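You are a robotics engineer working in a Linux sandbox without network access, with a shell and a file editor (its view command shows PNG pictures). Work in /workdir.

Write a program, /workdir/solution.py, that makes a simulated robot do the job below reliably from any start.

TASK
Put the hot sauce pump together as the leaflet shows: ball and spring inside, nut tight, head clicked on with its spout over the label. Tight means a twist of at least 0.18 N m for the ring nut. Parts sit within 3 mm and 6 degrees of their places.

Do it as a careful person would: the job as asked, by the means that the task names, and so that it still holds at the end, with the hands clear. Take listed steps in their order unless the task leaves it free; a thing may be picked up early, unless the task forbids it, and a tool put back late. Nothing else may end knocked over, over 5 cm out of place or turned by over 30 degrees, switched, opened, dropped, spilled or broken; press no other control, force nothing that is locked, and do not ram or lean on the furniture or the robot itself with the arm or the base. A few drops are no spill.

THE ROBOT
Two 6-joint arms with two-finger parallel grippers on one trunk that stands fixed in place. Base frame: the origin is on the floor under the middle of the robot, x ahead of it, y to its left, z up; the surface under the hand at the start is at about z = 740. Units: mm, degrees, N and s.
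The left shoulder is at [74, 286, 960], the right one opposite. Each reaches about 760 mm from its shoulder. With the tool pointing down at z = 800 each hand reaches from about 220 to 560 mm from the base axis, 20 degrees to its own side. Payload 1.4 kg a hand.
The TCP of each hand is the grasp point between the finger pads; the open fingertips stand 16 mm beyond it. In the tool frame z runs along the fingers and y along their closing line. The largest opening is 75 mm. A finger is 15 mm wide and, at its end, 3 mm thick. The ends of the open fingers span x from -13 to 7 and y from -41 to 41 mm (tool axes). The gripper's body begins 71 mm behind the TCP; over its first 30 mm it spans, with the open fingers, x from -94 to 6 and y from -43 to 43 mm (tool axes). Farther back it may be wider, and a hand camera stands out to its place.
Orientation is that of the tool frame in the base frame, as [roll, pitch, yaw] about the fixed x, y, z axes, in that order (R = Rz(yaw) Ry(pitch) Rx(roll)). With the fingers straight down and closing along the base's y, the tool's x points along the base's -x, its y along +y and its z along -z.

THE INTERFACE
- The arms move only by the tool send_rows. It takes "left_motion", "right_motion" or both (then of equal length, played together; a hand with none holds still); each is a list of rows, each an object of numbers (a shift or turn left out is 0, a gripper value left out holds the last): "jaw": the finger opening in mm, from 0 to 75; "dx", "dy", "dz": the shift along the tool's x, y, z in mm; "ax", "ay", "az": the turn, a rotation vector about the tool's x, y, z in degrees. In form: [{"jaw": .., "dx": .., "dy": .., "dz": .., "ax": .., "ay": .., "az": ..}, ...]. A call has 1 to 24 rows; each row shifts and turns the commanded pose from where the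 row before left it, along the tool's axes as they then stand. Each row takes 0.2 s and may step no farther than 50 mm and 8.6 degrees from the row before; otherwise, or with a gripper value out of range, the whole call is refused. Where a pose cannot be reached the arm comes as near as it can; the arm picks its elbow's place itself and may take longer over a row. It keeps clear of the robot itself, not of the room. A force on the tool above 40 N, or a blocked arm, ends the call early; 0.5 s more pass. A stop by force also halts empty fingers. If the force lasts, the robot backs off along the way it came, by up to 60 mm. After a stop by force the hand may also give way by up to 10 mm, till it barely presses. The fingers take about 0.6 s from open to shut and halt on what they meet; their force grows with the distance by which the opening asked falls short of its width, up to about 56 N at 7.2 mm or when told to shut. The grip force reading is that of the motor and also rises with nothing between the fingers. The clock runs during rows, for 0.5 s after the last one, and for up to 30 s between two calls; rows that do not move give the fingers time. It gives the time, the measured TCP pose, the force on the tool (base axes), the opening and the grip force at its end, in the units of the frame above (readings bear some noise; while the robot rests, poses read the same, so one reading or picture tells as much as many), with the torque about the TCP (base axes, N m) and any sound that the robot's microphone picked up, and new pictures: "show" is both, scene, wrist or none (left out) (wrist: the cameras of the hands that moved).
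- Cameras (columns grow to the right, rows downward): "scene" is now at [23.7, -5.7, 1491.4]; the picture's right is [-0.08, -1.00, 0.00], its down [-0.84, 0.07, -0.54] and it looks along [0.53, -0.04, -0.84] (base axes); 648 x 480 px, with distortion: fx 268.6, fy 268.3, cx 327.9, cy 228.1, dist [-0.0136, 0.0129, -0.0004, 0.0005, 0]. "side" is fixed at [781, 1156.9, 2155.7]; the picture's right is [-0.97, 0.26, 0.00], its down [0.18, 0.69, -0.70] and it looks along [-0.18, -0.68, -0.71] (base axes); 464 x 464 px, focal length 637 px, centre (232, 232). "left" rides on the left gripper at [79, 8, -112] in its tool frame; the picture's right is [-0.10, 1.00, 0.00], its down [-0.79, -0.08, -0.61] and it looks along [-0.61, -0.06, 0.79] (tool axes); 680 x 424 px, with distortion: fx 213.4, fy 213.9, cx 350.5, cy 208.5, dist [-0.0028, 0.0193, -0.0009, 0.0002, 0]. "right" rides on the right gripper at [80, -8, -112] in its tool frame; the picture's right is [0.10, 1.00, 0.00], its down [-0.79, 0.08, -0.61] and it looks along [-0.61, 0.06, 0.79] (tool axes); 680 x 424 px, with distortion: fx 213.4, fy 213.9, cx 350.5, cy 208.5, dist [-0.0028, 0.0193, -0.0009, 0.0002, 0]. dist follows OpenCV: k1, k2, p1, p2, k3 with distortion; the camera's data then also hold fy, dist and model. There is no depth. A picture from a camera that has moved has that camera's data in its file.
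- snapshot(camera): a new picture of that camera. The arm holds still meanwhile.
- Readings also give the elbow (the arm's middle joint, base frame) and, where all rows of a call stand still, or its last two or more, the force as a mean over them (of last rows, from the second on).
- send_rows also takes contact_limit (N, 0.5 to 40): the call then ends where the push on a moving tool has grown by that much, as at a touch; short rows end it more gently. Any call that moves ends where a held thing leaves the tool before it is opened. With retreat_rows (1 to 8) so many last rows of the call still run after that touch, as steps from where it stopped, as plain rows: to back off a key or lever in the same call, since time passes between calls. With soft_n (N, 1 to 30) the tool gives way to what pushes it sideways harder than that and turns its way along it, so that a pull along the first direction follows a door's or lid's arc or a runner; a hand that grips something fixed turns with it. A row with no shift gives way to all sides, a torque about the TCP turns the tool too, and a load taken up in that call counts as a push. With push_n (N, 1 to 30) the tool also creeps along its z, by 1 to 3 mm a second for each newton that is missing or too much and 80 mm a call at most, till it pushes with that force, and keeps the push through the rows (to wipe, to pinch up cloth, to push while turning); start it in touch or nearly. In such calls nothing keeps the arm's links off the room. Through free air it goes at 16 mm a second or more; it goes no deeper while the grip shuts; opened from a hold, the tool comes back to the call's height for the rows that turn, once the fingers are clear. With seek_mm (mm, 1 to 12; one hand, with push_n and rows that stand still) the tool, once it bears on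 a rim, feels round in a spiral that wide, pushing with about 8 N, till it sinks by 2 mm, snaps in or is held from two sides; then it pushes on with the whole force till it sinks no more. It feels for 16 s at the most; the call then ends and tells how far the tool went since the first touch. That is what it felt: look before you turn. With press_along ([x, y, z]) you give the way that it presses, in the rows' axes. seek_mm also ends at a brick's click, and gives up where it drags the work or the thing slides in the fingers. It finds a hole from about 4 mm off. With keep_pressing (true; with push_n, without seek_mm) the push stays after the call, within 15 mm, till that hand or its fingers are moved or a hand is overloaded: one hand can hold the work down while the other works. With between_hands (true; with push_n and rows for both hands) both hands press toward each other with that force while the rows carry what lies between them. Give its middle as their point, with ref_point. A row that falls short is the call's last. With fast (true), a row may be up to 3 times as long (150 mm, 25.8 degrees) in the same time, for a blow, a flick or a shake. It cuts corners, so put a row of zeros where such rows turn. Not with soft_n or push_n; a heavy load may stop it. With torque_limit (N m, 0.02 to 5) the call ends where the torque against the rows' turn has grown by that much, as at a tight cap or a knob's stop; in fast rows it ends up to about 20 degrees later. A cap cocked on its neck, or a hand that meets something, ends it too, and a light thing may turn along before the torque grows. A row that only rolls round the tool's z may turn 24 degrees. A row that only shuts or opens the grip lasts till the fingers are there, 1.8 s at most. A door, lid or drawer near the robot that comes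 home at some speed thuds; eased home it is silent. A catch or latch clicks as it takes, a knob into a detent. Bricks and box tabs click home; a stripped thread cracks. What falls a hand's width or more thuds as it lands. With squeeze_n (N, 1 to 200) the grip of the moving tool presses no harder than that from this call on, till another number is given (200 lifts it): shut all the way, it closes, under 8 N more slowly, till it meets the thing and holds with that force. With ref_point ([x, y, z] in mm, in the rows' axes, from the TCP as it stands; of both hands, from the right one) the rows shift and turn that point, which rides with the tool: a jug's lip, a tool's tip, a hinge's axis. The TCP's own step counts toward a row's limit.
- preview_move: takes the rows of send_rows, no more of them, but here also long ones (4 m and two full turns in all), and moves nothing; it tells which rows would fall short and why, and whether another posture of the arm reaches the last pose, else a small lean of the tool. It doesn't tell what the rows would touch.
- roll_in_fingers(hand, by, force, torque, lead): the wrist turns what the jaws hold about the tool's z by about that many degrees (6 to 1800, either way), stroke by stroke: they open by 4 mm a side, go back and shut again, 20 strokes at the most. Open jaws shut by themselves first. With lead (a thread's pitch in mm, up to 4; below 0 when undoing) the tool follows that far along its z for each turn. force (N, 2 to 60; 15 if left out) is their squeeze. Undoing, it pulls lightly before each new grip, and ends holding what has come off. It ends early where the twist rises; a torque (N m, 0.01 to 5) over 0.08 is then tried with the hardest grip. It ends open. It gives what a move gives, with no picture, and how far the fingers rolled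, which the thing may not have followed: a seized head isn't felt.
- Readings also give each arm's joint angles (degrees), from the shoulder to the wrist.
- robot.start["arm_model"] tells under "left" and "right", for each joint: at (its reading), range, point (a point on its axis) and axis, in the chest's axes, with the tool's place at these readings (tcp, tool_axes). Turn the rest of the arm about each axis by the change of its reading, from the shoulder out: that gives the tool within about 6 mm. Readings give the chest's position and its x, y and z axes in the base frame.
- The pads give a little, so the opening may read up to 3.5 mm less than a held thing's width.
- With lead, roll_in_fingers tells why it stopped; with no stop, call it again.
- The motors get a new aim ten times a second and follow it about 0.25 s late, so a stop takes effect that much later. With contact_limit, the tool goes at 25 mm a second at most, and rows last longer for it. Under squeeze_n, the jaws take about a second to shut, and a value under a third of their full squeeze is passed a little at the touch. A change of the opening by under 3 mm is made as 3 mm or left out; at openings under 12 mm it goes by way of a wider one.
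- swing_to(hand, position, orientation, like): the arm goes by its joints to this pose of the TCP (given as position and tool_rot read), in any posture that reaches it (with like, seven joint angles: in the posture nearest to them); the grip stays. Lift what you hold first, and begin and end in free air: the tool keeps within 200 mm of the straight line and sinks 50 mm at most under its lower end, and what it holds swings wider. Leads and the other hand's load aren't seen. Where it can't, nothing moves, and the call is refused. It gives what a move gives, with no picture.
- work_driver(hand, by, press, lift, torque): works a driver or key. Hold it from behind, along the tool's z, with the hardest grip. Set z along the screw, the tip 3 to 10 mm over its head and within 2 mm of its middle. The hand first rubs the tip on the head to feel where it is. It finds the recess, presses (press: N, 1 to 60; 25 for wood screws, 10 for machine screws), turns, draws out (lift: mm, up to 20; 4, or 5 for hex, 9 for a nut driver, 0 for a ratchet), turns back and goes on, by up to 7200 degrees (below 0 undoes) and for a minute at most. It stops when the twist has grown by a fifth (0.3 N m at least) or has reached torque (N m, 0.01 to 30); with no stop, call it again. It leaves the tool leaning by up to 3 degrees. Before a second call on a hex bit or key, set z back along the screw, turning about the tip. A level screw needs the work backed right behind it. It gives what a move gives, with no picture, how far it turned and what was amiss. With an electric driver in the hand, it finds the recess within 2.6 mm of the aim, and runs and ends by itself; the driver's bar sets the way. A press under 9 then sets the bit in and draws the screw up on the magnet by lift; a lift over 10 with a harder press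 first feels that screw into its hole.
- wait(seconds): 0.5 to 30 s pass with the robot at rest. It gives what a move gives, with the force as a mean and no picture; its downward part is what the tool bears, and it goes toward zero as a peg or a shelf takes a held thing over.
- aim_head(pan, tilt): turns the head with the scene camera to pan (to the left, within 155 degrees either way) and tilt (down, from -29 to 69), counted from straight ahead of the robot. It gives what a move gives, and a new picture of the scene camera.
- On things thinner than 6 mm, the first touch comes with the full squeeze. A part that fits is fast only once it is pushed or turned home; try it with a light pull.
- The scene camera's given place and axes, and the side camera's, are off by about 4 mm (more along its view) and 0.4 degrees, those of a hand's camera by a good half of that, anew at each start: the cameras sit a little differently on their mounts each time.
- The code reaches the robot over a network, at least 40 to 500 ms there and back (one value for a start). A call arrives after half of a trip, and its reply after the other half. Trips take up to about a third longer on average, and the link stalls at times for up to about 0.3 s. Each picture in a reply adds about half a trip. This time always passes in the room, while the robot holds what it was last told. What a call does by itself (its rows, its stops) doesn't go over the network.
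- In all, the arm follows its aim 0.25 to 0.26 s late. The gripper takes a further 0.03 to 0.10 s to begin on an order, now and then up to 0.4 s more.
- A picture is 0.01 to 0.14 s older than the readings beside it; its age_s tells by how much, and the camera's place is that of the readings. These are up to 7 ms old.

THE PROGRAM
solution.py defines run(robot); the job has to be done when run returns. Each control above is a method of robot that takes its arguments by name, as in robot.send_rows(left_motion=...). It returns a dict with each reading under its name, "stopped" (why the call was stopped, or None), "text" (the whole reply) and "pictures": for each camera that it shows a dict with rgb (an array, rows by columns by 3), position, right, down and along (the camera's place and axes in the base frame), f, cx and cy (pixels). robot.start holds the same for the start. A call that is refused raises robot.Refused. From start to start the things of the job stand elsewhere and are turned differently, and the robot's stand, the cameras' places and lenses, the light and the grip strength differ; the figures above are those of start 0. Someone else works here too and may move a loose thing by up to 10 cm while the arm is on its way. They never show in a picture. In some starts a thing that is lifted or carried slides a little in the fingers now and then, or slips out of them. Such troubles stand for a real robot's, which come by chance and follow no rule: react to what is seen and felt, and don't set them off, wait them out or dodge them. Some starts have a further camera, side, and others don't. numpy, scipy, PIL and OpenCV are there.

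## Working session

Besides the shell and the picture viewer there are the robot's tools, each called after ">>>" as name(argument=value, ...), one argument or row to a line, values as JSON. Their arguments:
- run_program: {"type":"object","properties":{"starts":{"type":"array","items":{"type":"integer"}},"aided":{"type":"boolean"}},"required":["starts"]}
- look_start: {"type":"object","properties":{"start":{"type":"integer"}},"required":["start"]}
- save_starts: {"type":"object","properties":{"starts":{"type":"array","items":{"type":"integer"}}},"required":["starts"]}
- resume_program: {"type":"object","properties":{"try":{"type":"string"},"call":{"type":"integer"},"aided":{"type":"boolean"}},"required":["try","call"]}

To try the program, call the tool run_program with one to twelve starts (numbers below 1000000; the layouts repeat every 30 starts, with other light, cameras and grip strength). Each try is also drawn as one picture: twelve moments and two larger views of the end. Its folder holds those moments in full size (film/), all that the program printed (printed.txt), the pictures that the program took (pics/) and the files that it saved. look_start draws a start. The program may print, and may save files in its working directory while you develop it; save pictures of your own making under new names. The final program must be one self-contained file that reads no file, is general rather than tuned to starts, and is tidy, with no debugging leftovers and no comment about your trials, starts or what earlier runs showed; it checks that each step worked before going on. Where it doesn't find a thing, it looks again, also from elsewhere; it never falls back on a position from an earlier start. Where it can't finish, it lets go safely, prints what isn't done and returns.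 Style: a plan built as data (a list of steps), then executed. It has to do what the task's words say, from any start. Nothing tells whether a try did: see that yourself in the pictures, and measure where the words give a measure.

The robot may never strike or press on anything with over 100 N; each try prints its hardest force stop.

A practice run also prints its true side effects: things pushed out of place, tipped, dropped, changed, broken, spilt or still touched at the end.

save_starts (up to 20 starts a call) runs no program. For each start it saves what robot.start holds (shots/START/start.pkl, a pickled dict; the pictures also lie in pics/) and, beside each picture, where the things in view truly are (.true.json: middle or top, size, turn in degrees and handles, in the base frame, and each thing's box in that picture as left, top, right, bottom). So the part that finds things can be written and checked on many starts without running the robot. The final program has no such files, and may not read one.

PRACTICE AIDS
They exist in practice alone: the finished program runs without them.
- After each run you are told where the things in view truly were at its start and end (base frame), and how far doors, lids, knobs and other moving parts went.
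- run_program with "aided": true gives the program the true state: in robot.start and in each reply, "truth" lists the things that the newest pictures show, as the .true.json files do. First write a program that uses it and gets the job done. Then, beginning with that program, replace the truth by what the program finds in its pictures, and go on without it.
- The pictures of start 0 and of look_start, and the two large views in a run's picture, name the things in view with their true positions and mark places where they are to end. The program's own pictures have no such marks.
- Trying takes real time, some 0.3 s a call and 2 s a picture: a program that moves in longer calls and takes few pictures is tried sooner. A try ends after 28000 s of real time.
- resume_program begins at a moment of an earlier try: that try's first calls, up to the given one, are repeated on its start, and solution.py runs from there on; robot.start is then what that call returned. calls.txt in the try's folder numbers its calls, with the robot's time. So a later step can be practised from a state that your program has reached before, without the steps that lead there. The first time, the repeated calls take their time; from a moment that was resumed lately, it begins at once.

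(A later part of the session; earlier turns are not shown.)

```bash
cd /workdir && cat src/f_world.py src/g_rig.py
```

```text
# --------------------------------------------------------------------------- what is known, as a Kalman filter
# Its state holds each arm's joint errors (lasting offsets, and play that changes with every move),
# each camera's seat on its hand, and each thing's pose on what carries it.

JOINT_OFFSET = np.array([1.0, 1.0, 1.0, 2.2, 2.2, 2.2])
JOINT_PLAY = np.array([0.18, 0.08, 0.08, 0.1, 0.1, 0.12])
CAMERA_SEAT = (2.2, 2.2, 2.2, 0.3, 0.3, 0.3)
ON_TABLE = (8.0, 8.0, 0.15, 0.1, 0.1, 4.0)
GOOD_FIT = 0.36


def camera_of(hand):
    return hand + " camera"


@dataclass
class Node:
    slot: slice
    parent: str = None
    pose: np.ndarray = None


class World:
    def __init__(self):
        names = [camera_of(hand) for hand in HANDS] + list(KINDS)
        self.nodes = {hand: Node(slice(12 * i, 12 * i + 12)) for i, hand in enumerate(HANDS)}
        self.nodes.update({name: Node(slice(24 + 6 * i, 30 + 6 * i)) for i, name in enumerate(names)})
        self.cov = np.diag(np.r_[JOINT_OFFSET, JOINT_PLAY, JOINT_OFFSET, JOINT_PLAY, np.ones(6 * len(names))] ** 2)
        self.joints = {}
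        self.error = {hand: np.zeros(12) for hand in HANDS}

    def known(self):
        return [name for name in KINDS if self.nodes[name].pose is not None]

    def held_by(self, hand):
        return next((name for name in self.known() if self.nodes[name].parent == hand), None)

    def root(self, name):
        parent = self.nodes[name].parent
        return name if parent is None else self.root(parent)

    def posture(self, hand):
        return self.joints[hand] + self.error[hand][:6] + self.error[hand][6:]

    def pose(self, name):
        if name is None:
            return np.eye(4)
        if name in HANDS:
            return tool_pose(name, self.posture(name))
        return self.pose(self.nodes[name].parent) @ self.nodes[name].pose

    def put(self, name, pose, spread, parent=None):
        """Set a pose anew, given in the base frame, with spreads along and about its parent's axes."""
        node = self.nodes[name]
        node.parent, node.pose = parent, inverse(self.pose(parent)) @ pose
        self.cov[node.slot, :] = self.cov[:, node.slot] = 0
        self.loosen(name, spread)

    def loosen(self, name, spread):
        slot = self.nodes[name].slot
        self.cov[slot, slot] += np.diag(np.square(spread)) if np.ndim(spread) == 1 else spread

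    def slack(self, name, size=1.0):
        """Covariance of the way a thing may have slid in the fingers, or been jostled where it stands."""
        node = self.nodes[name]
        if node.parent in HANDS:
            about_tcp = np.eye(6)
            about_tcp[:3, 3:] = np.radians(np.cross(np.eye(3), node.pose[:3, 3] - 8 * Z)).T
            return about_tcp @ np.diag(np.square(size * np.array([2.0, 0.4, 3.0, 1.0, 6.0, 4.0]))) @ about_tcp.T
        return np.diag(np.square(size * np.array((2, 2, 3, 3, 3, 3) if node.parent else (5, 5, 0.05, 0.05, 0.05, 3))))

    def forget(self, name):
        self.nodes[name].parent = self.nodes[name].pose = None

    def adopt(self, other):
        self.nodes, self.cov, self.error = other.nodes, other.cov, other.error

    def arm_moved(self, hand, joints, shaken=False, drift=0.008):
        travel = np.abs(joints - self.joints.get(hand, joints))
        kept = np.r_[np.ones(6), np.exp(-(travel + 2.0 * shaken) / 0.4)]
        slot = self.nodes[hand].slot
        self.joints[hand] = joints
        self.error[hand] *= kept
        self.cov[slot, :] *= kept[:, None]
        self.cov[:, slot] *= kept
        play = np.sqrt(JOINT_PLAY ** 2 * (1 - kept[6:] ** 2) + 0.02 ** 2)
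        self.loosen(hand, np.r_[np.full(6, drift * math.sqrt(travel.sum())), play])

    def revisit(self, shot):
        """Take the arm to stand as it stood for an earlier picture."""
        self.arm_moved(shot.hand, shot.joints, drift=0.0)

    def camera_at(self, shot):
        return tool_pose(shot.hand, shot.joints + self.error[shot.hand][:6]) @ self.nodes[camera_of(shot.hand)].pose

    def motion(self, name, point):
        """How a point that rides on a node shifts and turns with each element of the state."""
        rates = np.zeros((6, len(self.cov)))
        while name is not None:
            node = self.nodes[name]
            if name in HANDS:
                for i, (place, axes) in enumerate(joint_frames(name, self.posture(name))):
                    axis = joint_sign(name, i) * axes[:, JOINT_AXIS[i]]
                    column = np.r_[np.radians(np.cross(axis, point - place)), axis]
                    rates[:, node.slot.start + i] = rates[:, node.slot.start + 6 + i] = column
            else:
                axes, lever = self.pose(node.parent)[:3, :3], point - self.pose(name)[:3, 3]
                rates[:, node.slot] = np.block([[axes, np.radians(np.cross(axes.T, lever)).T], [0 * axes, axes]])
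            name = node.parent
        return rates

    def seen_from(self, name, observer):
        """A node's pose in another's frame, and how that is nudged by each element of the state."""
        pose, base = self.pose(name), self.pose(observer)
        rates = self.motion(name, pose[:3, 3]) - self.motion(observer, pose[:3, 3])
        return inverse(base) @ pose, np.kron(np.eye(2), base[:3, :3].T) @ rates

    def blockers(self, camera, name):
        """The other things that may stand in the line of sight to this one."""
        eye = self.pose(camera)
        target = carry(inverse(eye) @ self.pose(name), Z * KINDS[name].height / 2)
        found = []
        for other in self.known():
            pose = inverse(eye) @ self.pose(other)
            middle = carry(pose, Z * KINDS[other].height / 2)
            nearest = target * np.clip(middle @ target / (target @ target), 0, 1)
            sizes = [math.hypot(KINDS[n].radius, KINDS[n].height / 2) for n in (name, other)]
            if other != name and norm(middle - nearest) < sum(sizes):
                found.append((KINDS[other].shape, inverse(pose)))
        return found

    def fit(self, view, hand, name, shape=None, slack=None):
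        """Fit a thing where it is expected in a hand's picture, were its pose loosened by the slack."""
        expected, rates = self.seen_from(name, camera_of(hand))
        blockers = [] if shape else self.blockers(camera_of(hand), name)
        spread = rates @ self.cov @ rates.T + model_doubt(expected)
        if slack is not None:
            own = rates[:, self.nodes[name].slot]
            spread += own @ slack @ own.T
        return fit_shape(view, shape or KINDS[name].shape, expected, spread, blockers)

    def absorb(self, hand, name, fit):
        """Take in a fit that was made just now."""
        expected, rates = self.seen_from(name, camera_of(hand))
        spread = rates @ self.cov @ rates.T + model_doubt(expected)
        gain = self.cov @ rates.T @ np.linalg.inv(np.eye(6) + fit.weight @ spread)
        change = gain @ fit.pull
        self.cov -= gain @ fit.weight @ rates @ self.cov
        self.cov = (self.cov + self.cov.T) / 2
        for key, node in self.nodes.items():
            if key in HANDS:
                self.error[key] += change[node.slot]
            elif node.pose is not None:
                node.pose = nudged(node.pose, change[node.slot])


def model_doubt(pose):
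    """Covariance of the errors that remain in a fit however many edges it has; they grow with the range."""
    distance, ray = norm(pose[:3, 3]), unit(pose[:3, 3])
    doubt = np.diag(np.repeat([max(distance, 120) / 900, 0.15], 3) ** 2)
    doubt[:3, :3] += np.outer(ray, ray) * (distance / 350) ** 2
    return doubt


# --------------------------------------------------------------------------- moving the arms
# Postures are true joint angles; the motors are told them less the joint offsets known so far.
# The joints stick, so moves that must end accurately carry a fading shake that frees them.

STIFFNESS = np.array([1.4, 1.4, 1.4, 0.175, 0.175, 0.175])     # N m a degree
SHAKE = np.array([0.6, 1.5, -1.5, 1.4, 1.1, 2.2])
ROW_NAMES = ("dx", "dy", "dz", "ax", "ay", "az")
ROWS_A_CALL = 24
OPEN = 75.0


class Trouble(Exception):
    """A step did not go as it should."""


def between(a, b, share):
    return nudged(a, share * gap(b, a))


class Rig:
    def __init__(self, robot, world):
        self.robot, self.world = robot, world
        self.reply, self.aim, self.goal, self.trim = None, {}, {}, {hand: np.zeros(6) for hand in HANDS}
        self.take(robot.start)
        for hand in HANDS:
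            self.lose_aim(hand)

    def take(self, reply, shaken=None):
        self.reply = reply
        for hand in HANDS:
            self.world.arm_moved(hand, np.delete(np.array(reply[hand + "_joint angles"], float), 2), hand == shaken)
        return reply

    def width(self, hand):
        return self.reply[hand + "_width"]

    def read_pose(self, hand):
        axes = Rotation.from_euler("xyz", self.reply[hand + "_tool_rot"], degrees=True).as_matrix()
        return frame(self.reply[hand + "_position"], axes)

    def lose_aim(self, hand):
        """After a move that the robot ended by itself, carry on from where the arm stands."""
        self.aim[hand] = tool_pose(hand, self.world.joints[hand])
        self.goal[hand] = self.world.posture(hand)

    def motor_angles(self, hand, postures):
        return np.clip(postures - self.world.error[hand][:6] + self.trim[hand], JOINT_LOW + 0.5, JOINT_HIGH - 0.5)

    def play(self, hand, postures, extra=0.0, jaw=None, shaken=False, **options):
        """Send one row for each posture, with extra degrees on top of each."""
        postures = np.array(postures)
        rows = []
        for pose in tool_pose(hand, self.motor_angles(hand, postures) + extra):
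            step = inverse(self.aim[hand]) @ pose
            count = math.ceil(max(norm(step[:3, 3]) / 48, norm(turn_of(step)) / 8.3, 0.1))
            for share in np.arange(count):
                part = inverse(between(np.eye(4), step, share / count)) @ between(np.eye(4), step, (share + 1) / count)
                rows.append(dict(zip(ROW_NAMES, map(float, np.r_[part[:3, 3], turn_of(part)]))))
            self.aim[hand] = pose
        self.goal[hand] = postures[-1]
        if jaw is not None:
            rows[0]["jaw"] = float(jaw)
        show = options.pop("show", "none")
        for first in range(0, len(rows), ROWS_A_CALL):
            last = first + ROWS_A_CALL >= len(rows)
            reply = self.robot.send_rows(**{hand + "_motion": rows[first:first + ROWS_A_CALL]}, **options,
                                         show=show if last else "none")
            self.take(reply, hand if shaken else None)
            if reply["stopped"]:
                self.lose_aim(hand)
                raise Trouble(f"the {hand} arm stopped: {reply['stopped']}")
        return reply

    def hold(self, hand, count=1, **options):
        """Rows that leave the aim where it is."""
        row = {"dz": 0.0} if "jaw" not in options else {"jaw": float(options.pop("jaw"))}
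        return self.take(self.robot.send_rows(**{hand + "_motion": [row] * count}, **options))

    def set_jaw(self, hand, opening, **options):
        self.hold(hand, 3, jaw=np.clip(opening, 0, OPEN), **options)

    def anchor(self, hand):
        """Tell the robot the aim outright, so that later rows start from a known pose."""
        angles = self.motor_angles(hand, self.goal[hand])
        pose = tool_pose(hand, angles)
        try:
            self.take(self.robot.swing_to(
                hand=hand, position=pose[:3, 3].tolist(), like=np.insert(angles, 2, 0.0).tolist(),
                orientation=Rotation.from_matrix(pose[:3, :3]).as_euler("xyz", degrees=True).tolist()))
            self.aim[hand] = pose
        except self.robot.Refused:
            pass

    def line_to(self, hand, pose, pace):
        """Postures along the straight line from the present goal to a tool pose."""
        start = tool_pose(hand, self.goal[hand])
        step = gap(pose, start)
        count = math.ceil(max(norm(step[:3]) / pace, norm(step[3:]) / (pace / 4), 0.1))
        postures = posture_for(hand, np.array([nudged(start, step * (i + 1) / count) for i in range(count)]))
        if room_in_joints(postures).min() < -2:
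            raise Trouble(f"the {hand} arm cannot reach that far")
        return postures

    def glide(self, hand, pose, pace=12.0, **options):
        return self.play(hand, self.line_to(hand, pose, pace), **options)

    def ease(self, hand, pose, pace=6.0, shake=1.0, fade=14, **options):
        """Glide to a pose under a shake that then fades out."""
        postures = self.line_to(hand, pose, pace)
        postures = np.r_[postures, np.tile(postures[-1], (fade + 1, 1))]
        left = np.arange(len(postures))[::-1]
        beat = np.where((left[:, None] + np.array([1, 0, 0, 0, 1, 1])) // 2 % 2, 1, -1)
        extra = shake * SHAKE * beat * np.minimum(left / fade, 1)[:, None] ** 0.8
        return self.play(hand, postures, extra, shaken=True, **options)

    def learn_sag(self, hand):
        """After an eased move in free air: aim off by part of what the joints still fall short."""
        short = self.goal[hand] - self.world.joints[hand] - self.world.error[hand][:6]
        self.trim[hand] = self.trim[hand] + np.clip(short, -4, 4) * (0.3 + 0.7 * short ** 2 / (short ** 2 + 0.1))

    def yielding(self, hand, posture, force):
        """Degrees by which to aim beyond a posture so that the TCP exerts this force."""
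        tcp = tool_pose(hand, posture)[:3, 3]
        torques = [joint_sign(hand, i) * axes[:, JOINT_AXIS[i]] @ np.cross(tcp - place, force) / 1000
                   for i, (place, axes) in enumerate(joint_frames(hand, posture))]
        return torques / STIFFNESS
```

```bash
cd /workdir && cat src/h_plan.py src/i_eyes.py src/k_skills.py
```

```text
# --------------------------------------------------------------------------- choosing grips and paths

HEADINGS = np.arange(0.0, 360.0, 10.0)
TILTS = np.array([-90.0, -75, -60, -45, -30, -15, 0, 10, 20, 30, 38, 45, 50, 55, 60, 75, 90])
PLATFORM = Shape([Block(250, 480, 0, 895, at=frame((-80, 0, 0))), Round(70, 895, 1500)])
BOARD_TOP = 14.0
PARKED = np.array([-35.0, -10.0, 95.0, 70.0, 90.0, 0.0])
RAISED = np.array([0.0, 0.0, 72.0, 72.0, 90.0, 0.0])
HOVER = 45.0
LIFT = 35.0


def is_lying(pose):
    return pose[2, 2] < 0.7


def pad_point(depth):
    """The middle of the pads, this far behind the fingertips."""
    return np.array([np.interp(depth, (4, 10), (1.0, -2.5)), 0.0, FINGER_TIP - depth])


def grips_on(name, lying=False):
    """Tool poses in a thing's frame, for each heading and tilt."""
    kind = KINDS[name]
    pad = pad_point(5.0 if lying else kind.grip_depth)
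    axes = pointing(HEADINGS[:, None], TILTS)
    corners = np.array([(FINGER_BACK, 0, FINGER_TIP), (FINGER[0, 2], 0, FINGER_TIP)]) - pad
    height = np.maximum(kind.grip_height, kind.grip_floor - (axes @ corners.T)[..., 2, :].min(-1))
    return frames(height[..., None] * Z - axes @ pad, axes)


def approach_opening(name):
    return min(OPEN, max(KINDS[name].grip_width + 26, 48))


def release_opening(name):
    return KINDS[name].grip_width + 12


def thing_spheres(name, pose):
    """Spheres that cover a thing at this pose."""
    kind = KINDS[name]
    if name == LID:
        spheres = [(x, y, 8, 14) for x in (-46, -23, 0, 23, 46) for y in (-66, -44, -22, 0, 22, 44, 66)]
    elif name == JAR:
        spheres = [(x, y, z, 25) for x in (-35, 0, 35) for y in (-55, -18, 18, 55) for z in (22, 60, 95)]
    elif name == HEAD:
        spheres = [(0, 0, 15, 20)] + [(0, y, 14, 14) for y in (-30, -52, -74, -94)]
    else:
        r = min(kind.radius, kind.height / 2)
        ring = spokes(6 if kind.radius > r + 3 else 1) * (kind.radius - r)
        spheres = [(x, y, z, r) for x, y, _ in ring for z in np.linspace(r, kind.height - r, int(kind.height / r))]
    spheres = np.array(spheres, float)
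    return np.c_[carry(pose, spheres[:, :3]), spheres[:, 3]]


class Planner:
    def __init__(self, world):
        self.world = world
        self.fixtures = [(PLATFORM, np.eye(4), 2000.0)]

    def obstacles(self, without=()):
        """Shape, pose and outer radius of everything that stands about."""
        world = self.world
        return self.fixtures + [
            (KINDS[name].shape, world.pose(name), math.hypot(KINDS[name].radius, KINDS[name].height))
            for name in world.known() if name not in without and world.root(name) not in HANDS]

    def clearance(self, hand, postures, spheres, obstacles):
        """The least distance from the arm and its spheres to the table, the obstacles and the other arm."""
        centres, radii = arm_spheres(hand, postures, spheres)
        room = centres[..., 2] - TABLE
        for shape, pose, reach in obstacles:
            near = np.linalg.norm(centres - pose[:3, 3], axis=-1) < reach + radii + 40
            if near.any():
                room[near] = np.minimum(room[near], shape.distance(carry(inverse(pose), centres[near])))
        other = HANDS[hand == HANDS[0]]
        for centre, radius in zip(*arm_spheres(other, self.world.posture(other), np.array([(-20, 0, -90, 125.0)]))):
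            room = np.minimum(room, np.linalg.norm(centres - centre, axis=-1) - radius)
        return (room - radii).min(-1)

    def costs(self, hand, tools, shifts, backs, opening, obstacles):
        """The cost of each tool pose, which must also work shifted by each shift and drawn back by each back."""
        variants = [frames(tools[..., :3, 3] + shift, tools[..., :3, :3]) for shift in shifts]
        variants += [tools @ frame((0, 0, -back)) for back in backs]
        postures = posture_for(hand, np.stack([tools] + variants, -3))
        room = room_in_joints(postures).min(-1)
        cost = np.full(room.shape, np.inf)
        able = room > 3.5
        if able.any():
            spheres = hand_spheres(opening)
            spheres[spheres[:, 2] > 5, 3] -= 4
            clear = self.clearance(hand, postures[able], spheres, obstacles)
            clear = np.minimum(clear.min(-1), 16) + 0.2 * np.minimum(clear.mean(-1), 16)
            wrist = np.abs(postures[able][:, 0] - JOINT_ZERO)
            fair = 60 / np.minimum(room[able], 20) + 40 / np.maximum(clear, 1) + wrist[:, 4] / 12 + wrist[:, 5] / 40
            cost[able] = np.where(clear > 3, fair, np.inf)
        return cost

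    def pick_costs(self, hand, name, pose, grips):
        obstacles = self.obstacles([name]) + [(KINDS[name].shape, pose, 200.0)]
        return self.costs(hand, pose @ grips, [LIFT * Z], [HOVER / 2, HOVER], approach_opening(name), obstacles)

    def place_costs(self, hand, name, pose, grips, rise):
        obstacles = self.obstacles([name])
        return self.costs(hand, pose @ grips, [rise * Z], [HOVER], release_opening(name), obstacles)

    def route(self, hand, start, end, opening):
        """Postures that lead from start to end, as directly as leaves room."""
        held = self.world.held_by(hand)
        spheres = hand_spheres(opening)
        if held:
            spheres = np.r_[spheres, thing_spheres(held, self.world.nodes[held].pose)]
        obstacles = self.obstacles()
        at_ends = np.minimum(self.clearance(hand, np.array([start, end]), spheres, obstacles), 28) - 3
        best, most = None, -np.inf
        for first, second in ((0, 0), (0.15, 0.15), (0.3, 0.3), (0.5, 0.2), (0.2, 0.5), (0.55, 0.55), (1, 1)):
            stops = [start] + [q + share * (RAISED - q) * (0, 1, 1, 1, 0.5, 0) for q, share in ((start, first), (end, second))]
            path = spaced(hand, stops + [end])
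            tips = tool_pose(hand, path)[:, :3, 3]
            needed = np.minimum.reduce([np.full(len(path), 28.0)] + [
                room + 0.2 * np.linalg.norm(tips - tip, axis=1) for room, tip in zip(at_ends, tips[[0, -1]])])
            spare = (self.clearance(hand, path, spheres, obstacles) - needed).min()
            if spare > most:
                best, most = path, spare
            if spare >= 0:
                break
        return best[1:]


def spaced(hand, stops, pace=26.0):
    """Postures on the way through the stops, a row's length apart."""
    path = [stops[0]]
    for a, b in zip(stops, stops[1:]):
        fine = tool_pose(hand, a + np.linspace(0, 1, 9)[:, None] * (b - a))
        steps = np.abs([gap(p, q) for p, q in zip(fine, fine[1:])]).sum(0)
        count = math.ceil(max(norm(steps[:3]) / pace, norm(steps[3:]) / 6.5, np.abs(b - a).max() / 7))
        path += [a + (b - a) * (i + 1) / count for i in range(count)]
    return np.array(path + [stops[-1]])


# --------------------------------------------------------------------------- looking

TRACKING_RANGE = 430.0


class Eyes:
    def __init__(self, rig, world):
        self.rig, self.world = rig, world
        self.finger_fits = dict.fromkeys(HANDS, 0)
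        self.view, self.scores = None, {}
        for hand in HANDS:
            picture = rig.reply["pictures"][hand]
            axes = Rotation.from_matrix(np.c_[picture["right"], picture["down"], picture["along"]]).as_matrix()
            seat = inverse(rig.read_pose(hand)) @ frame(picture["position"], axes)
            world.put(camera_of(hand), world.pose(hand) @ seat, CAMERA_SEAT, hand)

    def develop(self, hand):
        """The hand's picture in the latest reply, with its own gripper left out."""
        world, opening = self.world, self.rig.width(hand)
        view = View(self.rig.reply["pictures"][hand])
        if self.finger_fits[hand] < 4 and opening > 70:
            fit = world.fit(view, hand, hand, finger_outline(opening))
            if fit.score > 0.55:
                world.absorb(hand, hand, fit)
                self.finger_fits[hand] += 1
        view.cover([carry(inverse(world.nodes[camera_of(hand)].pose), hull) for hull in gripper_hulls(opening)])
        return view

    def study(self, hand):
        """Bring what is known up to date from the latest picture; gives the score of each thing that it should show."""
        world = self.world
        self.view, self.scores = self.develop(hand), {}
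        for name in world.known():
            if world.nodes[name].parent in HANDS:
                world.loosen(name, world.slack(name, 0.06))
            if name == LEAFLET or norm(world.seen_from(name, camera_of(hand))[0][:3, 3]) > TRACKING_RANGE:
                continue
            fit = world.fit(self.view, hand, name)
            if fit.edges is None or fit.edges.share < 0.2:
                continue
            if fit.score < 0.68 and fit.edges.share > 0.4:
                shifted = world.fit(self.view, hand, name, slack=world.slack(name))
                if shifted.score > max(fit.score + 0.07, 0.5):
                    world.loosen(name, world.slack(name))
                    fit = shifted
            self.scores[name] = fit.score
            if fit.score > GOOD_FIT:
                world.absorb(hand, name, fit)
        return self.scores

    def look(self, hand):
        self.rig.hold(hand, show="wrist")
        return self.study(hand)


# --------------------------------------------------------------------------- handling

IN_HAND = (0.8, 0.25, 0.8, 0.6, 1.5, 1.0)


@dataclass
class Fitting:
    """A part and what it goes into or onto. Heights are those of its foot, in the frame of that base."""
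    part: str
    base: str
    rim: float      # where it begins to enter
    seat: float     # where it comes to rest
    play: float     # how far off the axis it may be as it enters


@dataclass
class Move:
    """A way to take a thing and to put it down: the hand, and its pose on the thing at either end."""
    cost: float
    hand: str
    grip: np.ndarray
    tool: np.ndarray


class Worker:
    def __init__(self, robot):
        self.world = World()
        self.rig = Rig(robot, self.world)
        self.eyes = Eyes(self.rig, self.world)
        self.planner = Planner(self.world)

    def travel(self, hand, posture, **options):
        rig = self.rig
        rig.play(hand, self.planner.route(hand, rig.goal[hand], posture, rig.width(hand)), **options)

    def park(self, hand):
        if np.abs(self.rig.goal[hand] - PARKED).max() > 5:
            self.travel(hand, PARKED)
            self.rig.anchor(hand)

    def settle(self, hand, pose, **options):
        """Ease to a pose in free air and look from there."""
        self.rig.ease(hand, pose, show="wrist", **options)
        self.rig.learn_sag(hand)
        return self.eyes.study(hand)

    def best_move(self, name, goals, rise):
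        """The cheapest way to bring a thing to one of these poses."""
        pose, best = self.world.pose(name), Move(np.inf, None, None, None)
        grips = grips_on(name, is_lying(pose))
        for hand in HANDS:
            pick = self.planner.pick_costs(hand, name, pose, grips) + np.abs(TILTS - 5) / 5
            for goal in goals:
                place = self.planner.place_costs(hand, name, goal, grips, rise)
                spun = np.broadcast_to(place.argmin(0), place.shape) if not KINDS[name].symmetry else np.indices(place.shape)[0]
                total = pick + np.take_along_axis(place, spun, 0)
                i, j = np.unravel_index(total.argmin(), total.shape)
                if total[i, j] < best.cost:
                    best = Move(total[i, j], hand, grips[i, j], goal @ grips[spun[i, j], j])
        return best

    def pick(self, name, move):
        hand, rig, world, kind = move.hand, self.rig, self.world, KINDS[name]

        def tool(back=0.0):
            return world.pose(name) @ move.grip @ frame((0, 0, -back))

        self.park(HANDS[hand == HANDS[0]])
        rig.trim[hand] = np.zeros(6)
        rig.set_jaw(hand, approach_opening(name))
        self.travel(hand, posture_for(hand, tool(HOVER + 15)) if room_in_joints(posture_for(hand, tool(HOVER + 15))) > 2 else posture_for(hand, tool(HOVER)))
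        rig.anchor(hand)
        self.eyes.look(hand)
        self.settle(hand, tool(HOVER / 2 + 5), pace=10)
        for attempt in range(4):
            self.settle(hand, tool(), shake=0.9)
            miss = carry(inverse(world.pose(hand)), tool()[:3, 3])
            self.note("pick miss", miss)
            if (np.abs(miss) < (1.8, 3.0, 1.6)).all():
                break
        before = world.pose(name)
        rig.set_jaw(hand, 0, squeeze_n=kind.squeeze)
        rig.hold(hand, 2)
        self.note("grip", rig.width(hand), rig.reply[hand + "_grip_force"])
        if not -5 < rig.width(hand) - kind.grip_width < 3:
            raise Trouble(f"the fingers did not close on the {name}")
        held = world.pose(hand)
        off_middle = carry(inverse(held) @ before, Z * kind.grip_height)[1]
        world.put(name, moved(before, -off_middle * held[:3, 1]), IN_HAND, hand)
        rig.glide(hand, moved(tool_pose(hand, rig.goal[hand]), LIFT * Z), pace=8, show="wrist")
        self.eyes.study(hand)

    def tool_for(self, hand, name, goal, like):
        """The tool pose, turned as little as may be from like, that brings the held thing to the goal."""
        held = self.world.nodes[name].pose
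        axes = goal[:3, :3]
        if not KINDS[name].symmetry:
            axes = (like @ held)[:3, :3]
            axes = swing_onto(axes[:, 2], goal[:3, 2]) @ axes
        return frame(goal[:3, 3], axes) @ inverse(held)

    def goal_on(self, fitting, height, spin=0.0):
        base = self.world.pose(fitting.base)
        return frame(carry(base, Z * height), self.world.pose(JAR)[:3, :3] @ turn(Z * spin))

    def insert(self, fitting, move):
        hand, name, rig, world = move.hand, fitting.part, self.rig, self.world
        spin = 180.0 * (name == LID and (move.tool @ inverse(move.grip))[:3, 0] @ world.pose(JAR)[:3, 0] < 0)

        def tool(height):
            return self.tool_for(hand, name, self.goal_on(fitting, height, spin), move.tool)

        def miss(height):
            return gap(world.pose(hand) @ world.nodes[name].pose, tool(height) @ world.nodes[name].pose)

        self.travel(hand, posture_for(hand, tool(fitting.rim + 25)))
        rig.anchor(hand)
        self.settle(hand, tool(fitting.rim + 25))
        for attempt in range(5):
            self.settle(hand, tool(fitting.rim + 5))
            off = miss(fitting.rim + 5)
            self.note("align", off)
            if norm(off[:2]) < fitting.play:
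                break
        tips = carry(inverse(world.nodes[name].pose), [(x, 0, FINGER_TIP) for x in (FINGER_BACK, FINGER[0, 2])])[:, 2].min()
        let_go = max(fitting.seat, fitting.rim + 2 - tips) if fitting.base != PLUNGER else fitting.seat
        rig.ease(hand, tool(max(let_go, fitting.rim - 8)), pace=1.2, shake=0.9, fade=6, show="wrist")
        self.eyes.study(hand)
        self.note("entered", miss(max(let_go, fitting.rim - 8)))
        rig.ease(hand, tool(let_go), pace=3, shake=0.9, fade=8, show="wrist")
        self.eyes.study(hand)
        self.note("down", miss(let_go))
        return spin

    def release(self, hand, name, pose, spread, parent):
        rig = self.rig
        rig.set_jaw(hand, release_opening(name))
        self.world.put(name, pose, spread, parent)
        rig.trim[hand] = np.zeros(6)
        rig.glide(hand, tool_pose(hand, rig.goal[hand]) @ frame((0, 0, -HOVER)), pace=8, show="wrist")
        return self.eyes.study(hand)

    def note(self, *things):
        pass
```

```bash
cd /workdir && cat src/j_find.py dev/hook.py dev/m1.py dev/s1.py
```

```text
# --------------------------------------------------------------------------- finding things
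# Each picture's cue is laid over level slices above the table and averaged with the other pictures'.
# Where a slice shows the thing's cross-section, its edges are fitted to tell whether it is really there.

CELL = 3.0
WORK_AREA = np.array([(190.0, -660.0), (860.0, 560.0)])
GROUND = np.stack(np.meshgrid(*[np.arange(low, high, CELL) for low, high in WORK_AREA.T], [TABLE], indexing="ij"), -1)[:, :, 0]
SEARCH_RANGE = 680.0
LEAFLET_FROM = 560.0
BULKY = (LID, BOARD, JAR, LEAFLET)


def cue_image(view, cue, table_colour):
    red, green, blue = np.moveaxis(view.colour / table_colour + 0.05, -1, 0)
    if cue == "dark":
        return step_up(-np.maximum.reduce([red, green, blue]), -0.72, 0.1)
    if cue == "white":
        return step_up(np.minimum.reduce([red, green, blue]), 1.22, 0.1)
    if cue == "red":
        return step_up(1 - green / red, 0.3, 0.1) * step_up(blue / green, 0.8, 0.1)
    if cue == "blue":
        return step_up(1 - red / blue, 0.25, 0.1)
    if cue == "bench":
        return np.maximum(step_up(1 - blue / red, 0.2, 0.08), step_up(1 - np.maximum(red, blue) / green, 0.1, 0.05))
    return step_up(view.texture, 0.55, 0.3)


def stances(name):
    """Poses in which a thing may rest over the origin, each with the heights at which to look for it."""
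    kind = KINDS[name]
    yaws = np.arange(-125, -55, 2.5) if name == LEAFLET else np.arange(0, kind.symmetry or 1, 7.5)
    found = [(frame(axes=turn(yaw * Z)), kind.levels) for yaw in yaws]
    if kind.lying:
        height, tilt = kind.lying
        on_side = frame((0, kind.height / 2, height), turn(tilt * X))
        found += [(frame(axes=turn(yaw * Z)) @ on_side, (round(height - 2),)) for yaw in range(0, 360, 15)]
    return found


def cross_section(name, stance, level):
    """Weights that compare a slice's cells within the thing with those around it."""
    kind = KINDS[name]
    reach = int((max(kind.radius, kind.height / 2 * is_lying(stance)) + 24) / CELL)
    cells = CELL * np.stack(np.mgrid[-reach:reach + 1, -reach:reach + 1], -1)
    shape = Shape(kind.shape.solids[:1]) if name in BULKY else kind.shape
    outside = shape.distance(carry(inverse(stance), np.dstack([cells, np.full(cells.shape[:2], level)])))
    within, around = outside < 1, (outside > 7) & (outside < 17)
    return (within / within.sum()).astype(np.float32), (around / around.sum()).astype(np.float32)


def slice_at(cells, evidence):
    """The share of the pictures that show the cue, and that show a bench, at each cell."""
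    sums = np.tile((0.02, 0.0, 0.1), cells.shape[:2] + (1,))
    for view, back, images in evidence:
        ahead = carry(back, cells)
        distance = np.linalg.norm(ahead, axis=-1)
        seen = (distance < SEARCH_RANGE) & (ahead[..., 2] > 0.42 * distance)
        values = sampled(images, view.pixels(ahead[seen]))
        values[:, :2] *= values[:, 2:]
        sums[seen] += values * nearness(distance[seen])[:, None]
    return (sums[..., :2] / sums[..., 2:]).astype(np.float32)


def nearness(distance):
    return (400 / np.maximum(distance, 300)) ** 2


@dataclass
class Shot:
    hand: str
    joints: np.ndarray
    view: View


class Finder:
    def __init__(self, world):
        self.world = world

    def floors(self, name):
        """The cells of each level surface on which a thing may stand, and which of them are free."""
        world = self.world
        others = [other for other in world.known() if world.root(other) not in HANDS]
        floors = [(GROUND, GROUND[..., 0] > (LEAFLET_FROM if name == LEAFLET else 0))]
        for other in others:
            if KINDS[other].plate and name not in BULKY:
                pose = world.pose(other)
                i, j = np.maximum((pose[:2, 3] - 130 - WORK_AREA[0]) // CELL, 0).astype(int)
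                cells = GROUND[i:i + 87, j:j + 87] + (pose[2, 3] + KINDS[other].plate - TABLE) * Z
                floors.append((cells, KINDS[other].shape.solids[0].across(carry(inverse(pose), cells)) < 4))
        for cells, free in floors:
            for other in others:
                free &= KINDS[other].shape.distance(carry(inverse(world.pose(other)), cells + 7 * Z)) > 3.5
        return floors

    def unexplained(self, shot, cue):
        """The part of a picture that shows neither the gripper nor anything known, flat tops apart."""
        world, free = self.world, shot.view.free.copy()
        for name in world.known():
            pose, kind = inverse(world.camera_at(shot)) @ world.pose(name), KINDS[name]
            for solid in kind.shape.solids[:1 if name == BOARD else None]:
                ahead = carry(pose, Shape([solid]).edges(inverse(pose)[:3, 3], 6.0)[0])
                ahead = ahead[(ahead[:, 2] > 20) & (np.linalg.norm(ahead[:, :2], axis=1) < 6 * ahead[:, 2])]
                if len(ahead) > 2:
                    hull = cv2.convexHull(np.round(shot.view.pixels(ahead)).astype(np.int32))
                    cv2.polylines(free, [hull], True, 0, 9)
                    if not (kind.plate and solid is kind.shape.solids[0] and cue != kind.cue):
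                        cv2.fillConvexPoly(free, hull, 0)
        return free

    def evidence(self, shots, cue):
        """For each picture: its view, the base frame in its camera's, and the images of the cue, of the benches
        beside the table and of what is unexplained."""
        found = []
        for shot in shots:
            table_colour = self.table_colour(shot)
            images = [cue_image(shot.view, key, table_colour) for key in (cue, "bench")] + [self.unexplained(shot, cue)]
            found.append((shot.view, inverse(self.world.camera_at(shot)), np.dstack(images).astype(np.float32)))
        return found

    def table_colour(self, shot):
        ahead = carry(inverse(self.world.camera_at(shot)), GROUND[20:160:6, 30:-30:6])
        pixels = shot.view.pixels(ahead[shot.view.shows(ahead)])
        return np.median(sampled(shot.view.colour, pixels) if len(pixels) > 20 else shot.view.colour[:200].reshape(-1, 3), 0)

    def guesses(self, name, shots):
        """The likeliest poses of a thing, with how well the slices match."""
        evidence, options, peaks = self.evidence(shots, KINDS[name].cue), stances(name), []
        for cells, free in self.floors(name):
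            slices = {z: slice_at(cells + z * Z, evidence) for z in {z for _, levels in options for z in levels}}
            for stance, levels in options:
                match = 0.0
                for level in levels:
                    within, around = cross_section(name, stance, level)
                    match += cv2.filter2D(slices[level][..., 0], -1, within - around) / len(levels)
                match = free * (match - cv2.filter2D(slices[min(levels)][..., 1], -1, around))
                tops = np.argwhere((match == ndimage.maximum_filter(match, 9)) & (match > max(0.6 * match.max(), 0.12)))
                peaks += [(match[i, j], frame(cells[i, j]) @ stance) for i, j in tops]
        standing, lying = [], []
        for match, pose in sorted(peaks, key=lambda peak: -peak[0]):
            found = lying if is_lying(pose) else standing
            if len(found) < 4 and all(match > 0.65 * best for best, _ in found):
                if all(norm(gap(pose, other) / (25, 25, 25, 50, 50, 50)) > 1 for _, other in found):
                    found.append((match, pose))
        return standing + lying[:3]

    def trial(self, name, pose, shots, most):
        """A copy of the world with the thing fitted to the pictures that show it best, and their mean score."""
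        world = copy.deepcopy(self.world)
        world.put(name, pose, ON_TABLE)
        kind, ranked, total, weights = KINDS[name], [], 0.0, 0.05
        for shot in shots:
            ahead = inverse(world.camera_at(shot)) @ pose
            if norm(ahead[:3, 3]) < SEARCH_RANGE:
                world.revisit(shot)
                share = edges_in(shot.view, kind.shape, ahead, world.blockers(camera_of(shot.hand), name), 6.0).share
                ranked.append((share ** 2 * nearness(norm(ahead[:3, 3])), shot))
        for weight, shot in sorted(ranked, key=lambda entry: -entry[0])[:most]:
            if weight > 0.08:
                world.revisit(shot)
                fit = world.fit(shot.view, shot.hand, name)
                if fit.score > GOOD_FIT:
                    world.absorb(shot.hand, name, fit)
                total, weights = total + weight * fit.score, weights + weight
        for hand in HANDS:
            world.revisit(Shot(hand, self.world.joints[hand], None))
        return total / weights, world

    def find(self, name, shots):
        """Search the pictures for a thing that is not known; tells whether it was found."""
        guesses = self.guesses(name, shots)
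        if name == LEAFLET and guesses:
            self.world.put(name, guesses[0][1], ON_TABLE)
            return True
        trials = [(*self.trial(name, pose, shots, 4), match) for match, pose in guesses]
        self.report(name, guesses, trials)
        trials = [trial for trial in trials if trial[0] > GOOD_FIT + 0.05]
        if trials:
            best = max(trials, key=lambda trial: trial[0] + 0.5 * trial[2])[1]
            self.world.adopt(self.trial(name, best.pose(name), shots, 12)[1])
        return bool(trials)

    def report(self, *things):
        pass

    def label_shown(self, shots):
        """How much red the pictures show where the label should be, and how well they see that side."""
        total, weights = 0.0, 0.0
        for shot in shots:
            pose = inverse(self.world.camera_at(shot)) @ self.world.pose(JAR)
            ahead = carry(pose, LABEL)
            facing = pose[:3, 1] @ unit(ahead.mean(0))
            seen = shot.view.shows(ahead)
            if facing > 0.1 and seen.sum() > 6:
                red = sampled(cue_image(shot.view, "red", self.table_colour(shot)), shot.view.pixels(ahead[seen]))
                total, weights = total + facing * red.sum() / len(seen), weights + facing * seen.mean()
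        return total / max(weights, 1e-6), weights



# ======================= development hooks
import sys, os, pickle, time, traceback
np.set_printoptions(precision=2, suppress=True, linewidth=170)
NAME={'steel sauce jar':JAR,'pump lid':LID,'pump barrel':BARREL,'valve ball':BALL,'pump spring':SPRING,'pump plunger':PLUNGER,'ring nut':NUT,'portion collar':COLLAR,'spout head':HEAD,'drying board':BOARD,'pump leaflet':LEAFLET}
def tpose(t):
    T=frame([*t['centre'][:2],t['foot_top_z'][0]],turn(Z*t['yaw']))
    if t['name']=='pump leaflet': return T@frame([0,-96.5,0])
    return T@frame([0,42.5,0]) if t['name']=='spout head' else T
import types
_m=sys.modules['sol']=types.ModuleType('sol')
for _k,_v in list(globals().items()):
    if isinstance(_v,type) and _v.__module__==__name__: _v.__module__='sol'; setattr(_m,_k,_v)
class Dev: n=0; calls=0; truth={}; log=[]; fits={}; worker=None; keep=True
class Proxy:
    def __init__(s,r): s._r=r; s.start=r.start; s.Refused=r.Refused; s.upd(r.start)
    def upd(s,x):
        for t in x.get('truth',[]) or []: Dev.truth[NAME.get(t['name'],t['name'])]=t
    def __getattr__(s,k):
        f=getattr(s._r,k)
        def g(**a):
            Dev.calls+=1; x=f(**a); s.upd(x)
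            import re
            m=re.findall(r'(?im)^.*(?:sound|heard|click|thud|crack).*$',x.get('text',''))
            if m: print('   SOUND',m)
            if x.get('stopped'): print('   STOPPED',k,x['stopped'])
            return x
        return g
def tt(*names): return ' | '.join('%s %s z%s yaw%s tilt%s'%(n,[int(c) for c in Dev.truth[n]['centre'][:2]],[int(c) for c in Dev.truth[n]['foot_top_z']],Dev.truth[n]['yaw'],Dev.truth[n]['tilt']) for n in names if n in Dev.truth)
def _note(self,*a): print('  [%d %.0fs]'%(Dev.calls,self.rig.reply['clock']),*a); sys.stdout.flush()
Worker.note=_note
_fit=World.fit
def _f(self,view,hand,name,shape=None,slack=None):
    f=_fit(self,view,hand,name,shape,slack)
    if slack is None: Dev.fits[name]=f
    elif name in Dev.fits and f.score>max(Dev.fits[name].score+.07,.5): print('      shifted',name,'%.2f->%.2f'%(Dev.fits[name].score,f.score),gap(f.pose,Dev.fits[name].pose)); Dev.fits[name]=f
    return f
World.fit=_f
_study=Eyes.study
def _s(self,hand,*a,**k):
    Dev.fits={}; Dev.n+=1
    if Dev.keep: pickle.dump((hand,{k:v for k,v in self.rig.reply.items() if k!='pictures'}|{'pictures':{hand:self.rig.reply['pictures'][hand]}},self.world),open('w%03d.pkl'%Dev.n,'wb'))
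    r=_study(self,hand,*a,**k); v=self.view
    im=cv2.resize((255*(v.colour[:,:,::-1]/255.)**.75).astype(np.uint8),None,fx=2,fy=2,interpolation=cv2.INTER_CUBIC)
    for n,f in Dev.fits.items():
        if f.edges is None: continue
        for p in f.edges.pixels*2+.5: cv2.circle(im,tuple((p*8).astype(int)),7,(0,255,0) if f.score>GOOD_FIT else (255,0,255),-1,cv2.LINE_AA,3)
    cv2.imwrite('o%03d.jpg'%Dev.n,im[::-1,::-1],[1,88])
    print('    pic',Dev.n,hand[0],' '.join('%s %.2f'%x for x in self.scores.items())); return r
Eyes.study=_s
def ckpt(w,tag):
    r=w.rig.robot; w.rig.robot=None; v=w.eyes.view; w.eyes.view=None
    pickle.dump(w,open('ck_%s.pkl'%tag,'wb')); w.rig.robot=r; w.eyes.view=v; print('CKPT',tag,'call',Dev.calls); sys.stdout.flush()
def restore(robot,path):
    w=pickle.load(open(path,'rb')); w.rig.robot=robot; return w
def begin(robot):
    sys.stdout=open('out.txt','w',buffering=1); return Proxy(robot)
def from_truth(w):
    for n,t in Dev.truth.items():
        if n in KINDS and n not in w.world.known(): w.world.put(n,tpose(t),ON_TABLE)
_sag=Rig.learn_sag
def _ls(self,hand):
    print('      sag goal',self.goal[hand].round(0),'short',self.goal[hand]-self.world.joints[hand]-self.world.error[hand][:6],'trim',self.trim[hand]); _sag(self,hand)
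Rig.learn_sag=_ls
def refresh(w):
    w.rig.hold('right',show='both')
    for n in w.world.known():
        if w.world.nodes[n].parent is None and n in Dev.truth and norm(tpose(Dev.truth[n])[:2,3]-w.world.pose(n)[:2,3])>25: print('MOVED',n); w.world.put(n,tpose(Dev.truth[n]),ON_TABLE)
FIT={LID:Fitting(LID,JAR,113,105,1.0),BARREL:Fitting(BARREL,LID,30,-71.5,1.0),BALL:Fitting(BALL,BARREL,104,10,3),SPRING:Fitting(SPRING,BARREL,104,25,1.5),PLUNGER:Fitting(PLUNGER,BARREL,104,65,0.8)}
def quick_survey(w):
    for h in HANDS: w.rig.anchor(h); w.rig.play(h,spaced(h,[w.rig.goal[h],RAISED+[PARKED[0],0,0,0,0,0]])); w.park(h)
    for h in HANDS:
        for a,r,z,t,roll in ((0,380,960,15,0),(35,380,960,15,40),(35,330,950,0,-40)):
            T=frame(SHOULDER[h]*[1,1,0]+toward(a*MIRROR[h])*r+Z*z,pointing(a*MIRROR[h],t)@turn(Z*roll))
            w.travel(h,posture_for(h,T)); w.rig.hold(h,show='wrist'); from_truth(w); w.eyes.study(h)
        w.park(h)
def do(w,f):
    n=f.part; print('=====',n)
    goals=[w.goal_on(f,max(f.seat,f.rim-KINDS[n].grip_height+10),s) for s in ((0,180) if n==LID else (0,))]
    m=w.best_move(n,goals,f.rim+25-max(f.seat,f.rim-KINDS[n].grip_height+10)); print(m.hand,m.cost,'tilt',angle_between(m.grip[:3,2],-Z))
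    w.pick(n,m); print(tt(n)); spin=w.insert(f,m); print(tt(n,f.base),'trim',w.rig.trim[m.hand])
    w.release(m.hand,n,w.goal_on(f,f.seat,spin),(1,1,2,1,1,1),f.base); print(tt(n,f.base)); print('rel',w.world.nodes[n].pose[:3,3],turn_of(w.world.nodes[n].pose))
    if n in (BALL,SPRING): w.world.forget(n)
    ckpt(w,n)
def run(robot):
    robot=begin(robot)
    try:
        w=Worker(robot); quick_survey(w); print(w.world.error); ckpt(w,'survey')
        for n in FIT: do(w,FIT[n])
        nut1(w)
    except Exception: traceback.print_exc(file=sys.stdout)

def nut1(w):
    rig,world=w.rig,w.world; n=NUT; print('===== nut')
    f=Fitting(NUT,PLUNGER,81,55,0.8); g=Fitting(NUT,LID,33,20,0.8)
    m=w.best_move(n,[w.goal_on(g,25)],75); h=m.hand; print(m.hand,m.cost,'tilt',angle_between(m.grip[:3,2],-Z))
    w.pick(n,m); print(tt(n)); ckpt(w,'nutpicked')
    def tool(f,z): return w.tool_for(h,n,w.goal_on(f,z),m.tool)
    def miss(f,z): return gap(world.pose(n),tool(f,z)@world.nodes[n].pose)
    w.travel(h,posture_for(h,tool(f,106))); rig.anchor(h); w.settle(h,tool(f,106)); print('plunger',world.nodes[PLUNGER].pose[:3,3],turn_of(world.nodes[PLUNGER].pose))
    for i in range(4):
        w.settle(h,tool(f,72)); off=miss(f,72); w.note('align',off,tt(n,PLUNGER))
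        if norm(off[:2])<.8: break
    rig.ease(h,tool(f,54),pace=1.2,shake=.9,fade=6,show='wrist'); w.eyes.study(h); w.note('entered',miss(f,54),tt(n,PLUNGER))
    for z in (36,30,24,18):
        rig.ease(h,tool(g,z),pace=1.5,shake=.9,fade=6,show='wrist'); w.eyes.study(h); w.note('down',z,miss(g,z),tt(n,PLUNGER),rig.reply[h+'_wrist_force'])
    ckpt(w,'nutdown')
def nut2(w):
    rig,world=w.rig,w.world; h='right'; n=NUT; g=Fitting(NUT,LID,33,25,0.8)
    rig.set_jaw(h,66); world.put(n,w.goal_on(g,25),(.5,.5,1,1,1,1),LID); rig.trim[h]*=0
    c=world.pose(n)[:3,3]; hd=bearing(c-SHOULDER[h])
    T=frame(c+Z*20,pointing(hd,0))
    w.settle(h,T); print(tt(n)); rig.anchor(h); w.settle(h,T); w.note('miss',gap(world.pose(h),T))
    for i in range(6):
        r=rig.robot.roll_in_fingers(hand=h,by=240,force=25,torque=0.25,lead=3); rig.take(r); rig.lose_aim(h)
        print(r['text'] if i==0 else r['text'].split('clock')[0]); print({k:v for k,v in r.items() if 'left' not in k and k not in ('text','truth','pictures')}); print(tt(n,PLUNGER,LID,JAR)); w.note('miss',gap(world.pose(h),T))
        w.eyes.look(h)
        if 'twist' in r['text'] and i>0 and Dev.truth[n]['foot_top_z'][0]<861: break
    ckpt(w,'tight')
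VIEWS=[(-25,300,1000,2,0),(-12,430,1000,14,15),(20,440,1000,15,-10),(22,260,1000,-2,0),(45,420,1000,12,-35),(55,330,980,0,35)]
def run(robot):
    robot=begin(robot); log=[robot.start]; fr=[]
    try:
        w=Worker(robot); rig=w.rig
        for h in HANDS: rig.anchor(h); rig.play(h,spaced(h,[rig.goal[h],RAISED+[PARKED[0],0,0,0,0,0]])); w.park(h)
        for h in HANDS:
            m=MIRROR[h]
            for a,r,z,t,roll in VIEWS:
                T=frame(SHOULDER[h]*[1,1,0]+toward(a*m)*r+Z*z,pointing(a*m,t)@turn(Z*roll*m)); q=posture_for(h,T)
                if FRIC:
                    w.travel(h,q); rig.anchor(h); o=[h,q]
                    A=np.array([2,-3,4,-4,3,4.])
                    for s in (1,-1):
                        rig.play(h,[q+s*A,q+s*A,q+s*A*.7,q+s*A*.4,q+s*A*.2,q,q]); o.append(w.world.joints[h]-q)
                    rig.ease(h,T,show='wrist'); o.append(w.world.joints[h]-q); fr.append(o)
                else: w.travel(h,q,show='wrist')
                log.append((h,rig.reply))
            w.park(h)
    except Exception: traceback.print_exc(file=sys.stdout)
    pickle.dump((log,fr,Dev.truth),open('survey.pkl','wb'))
```

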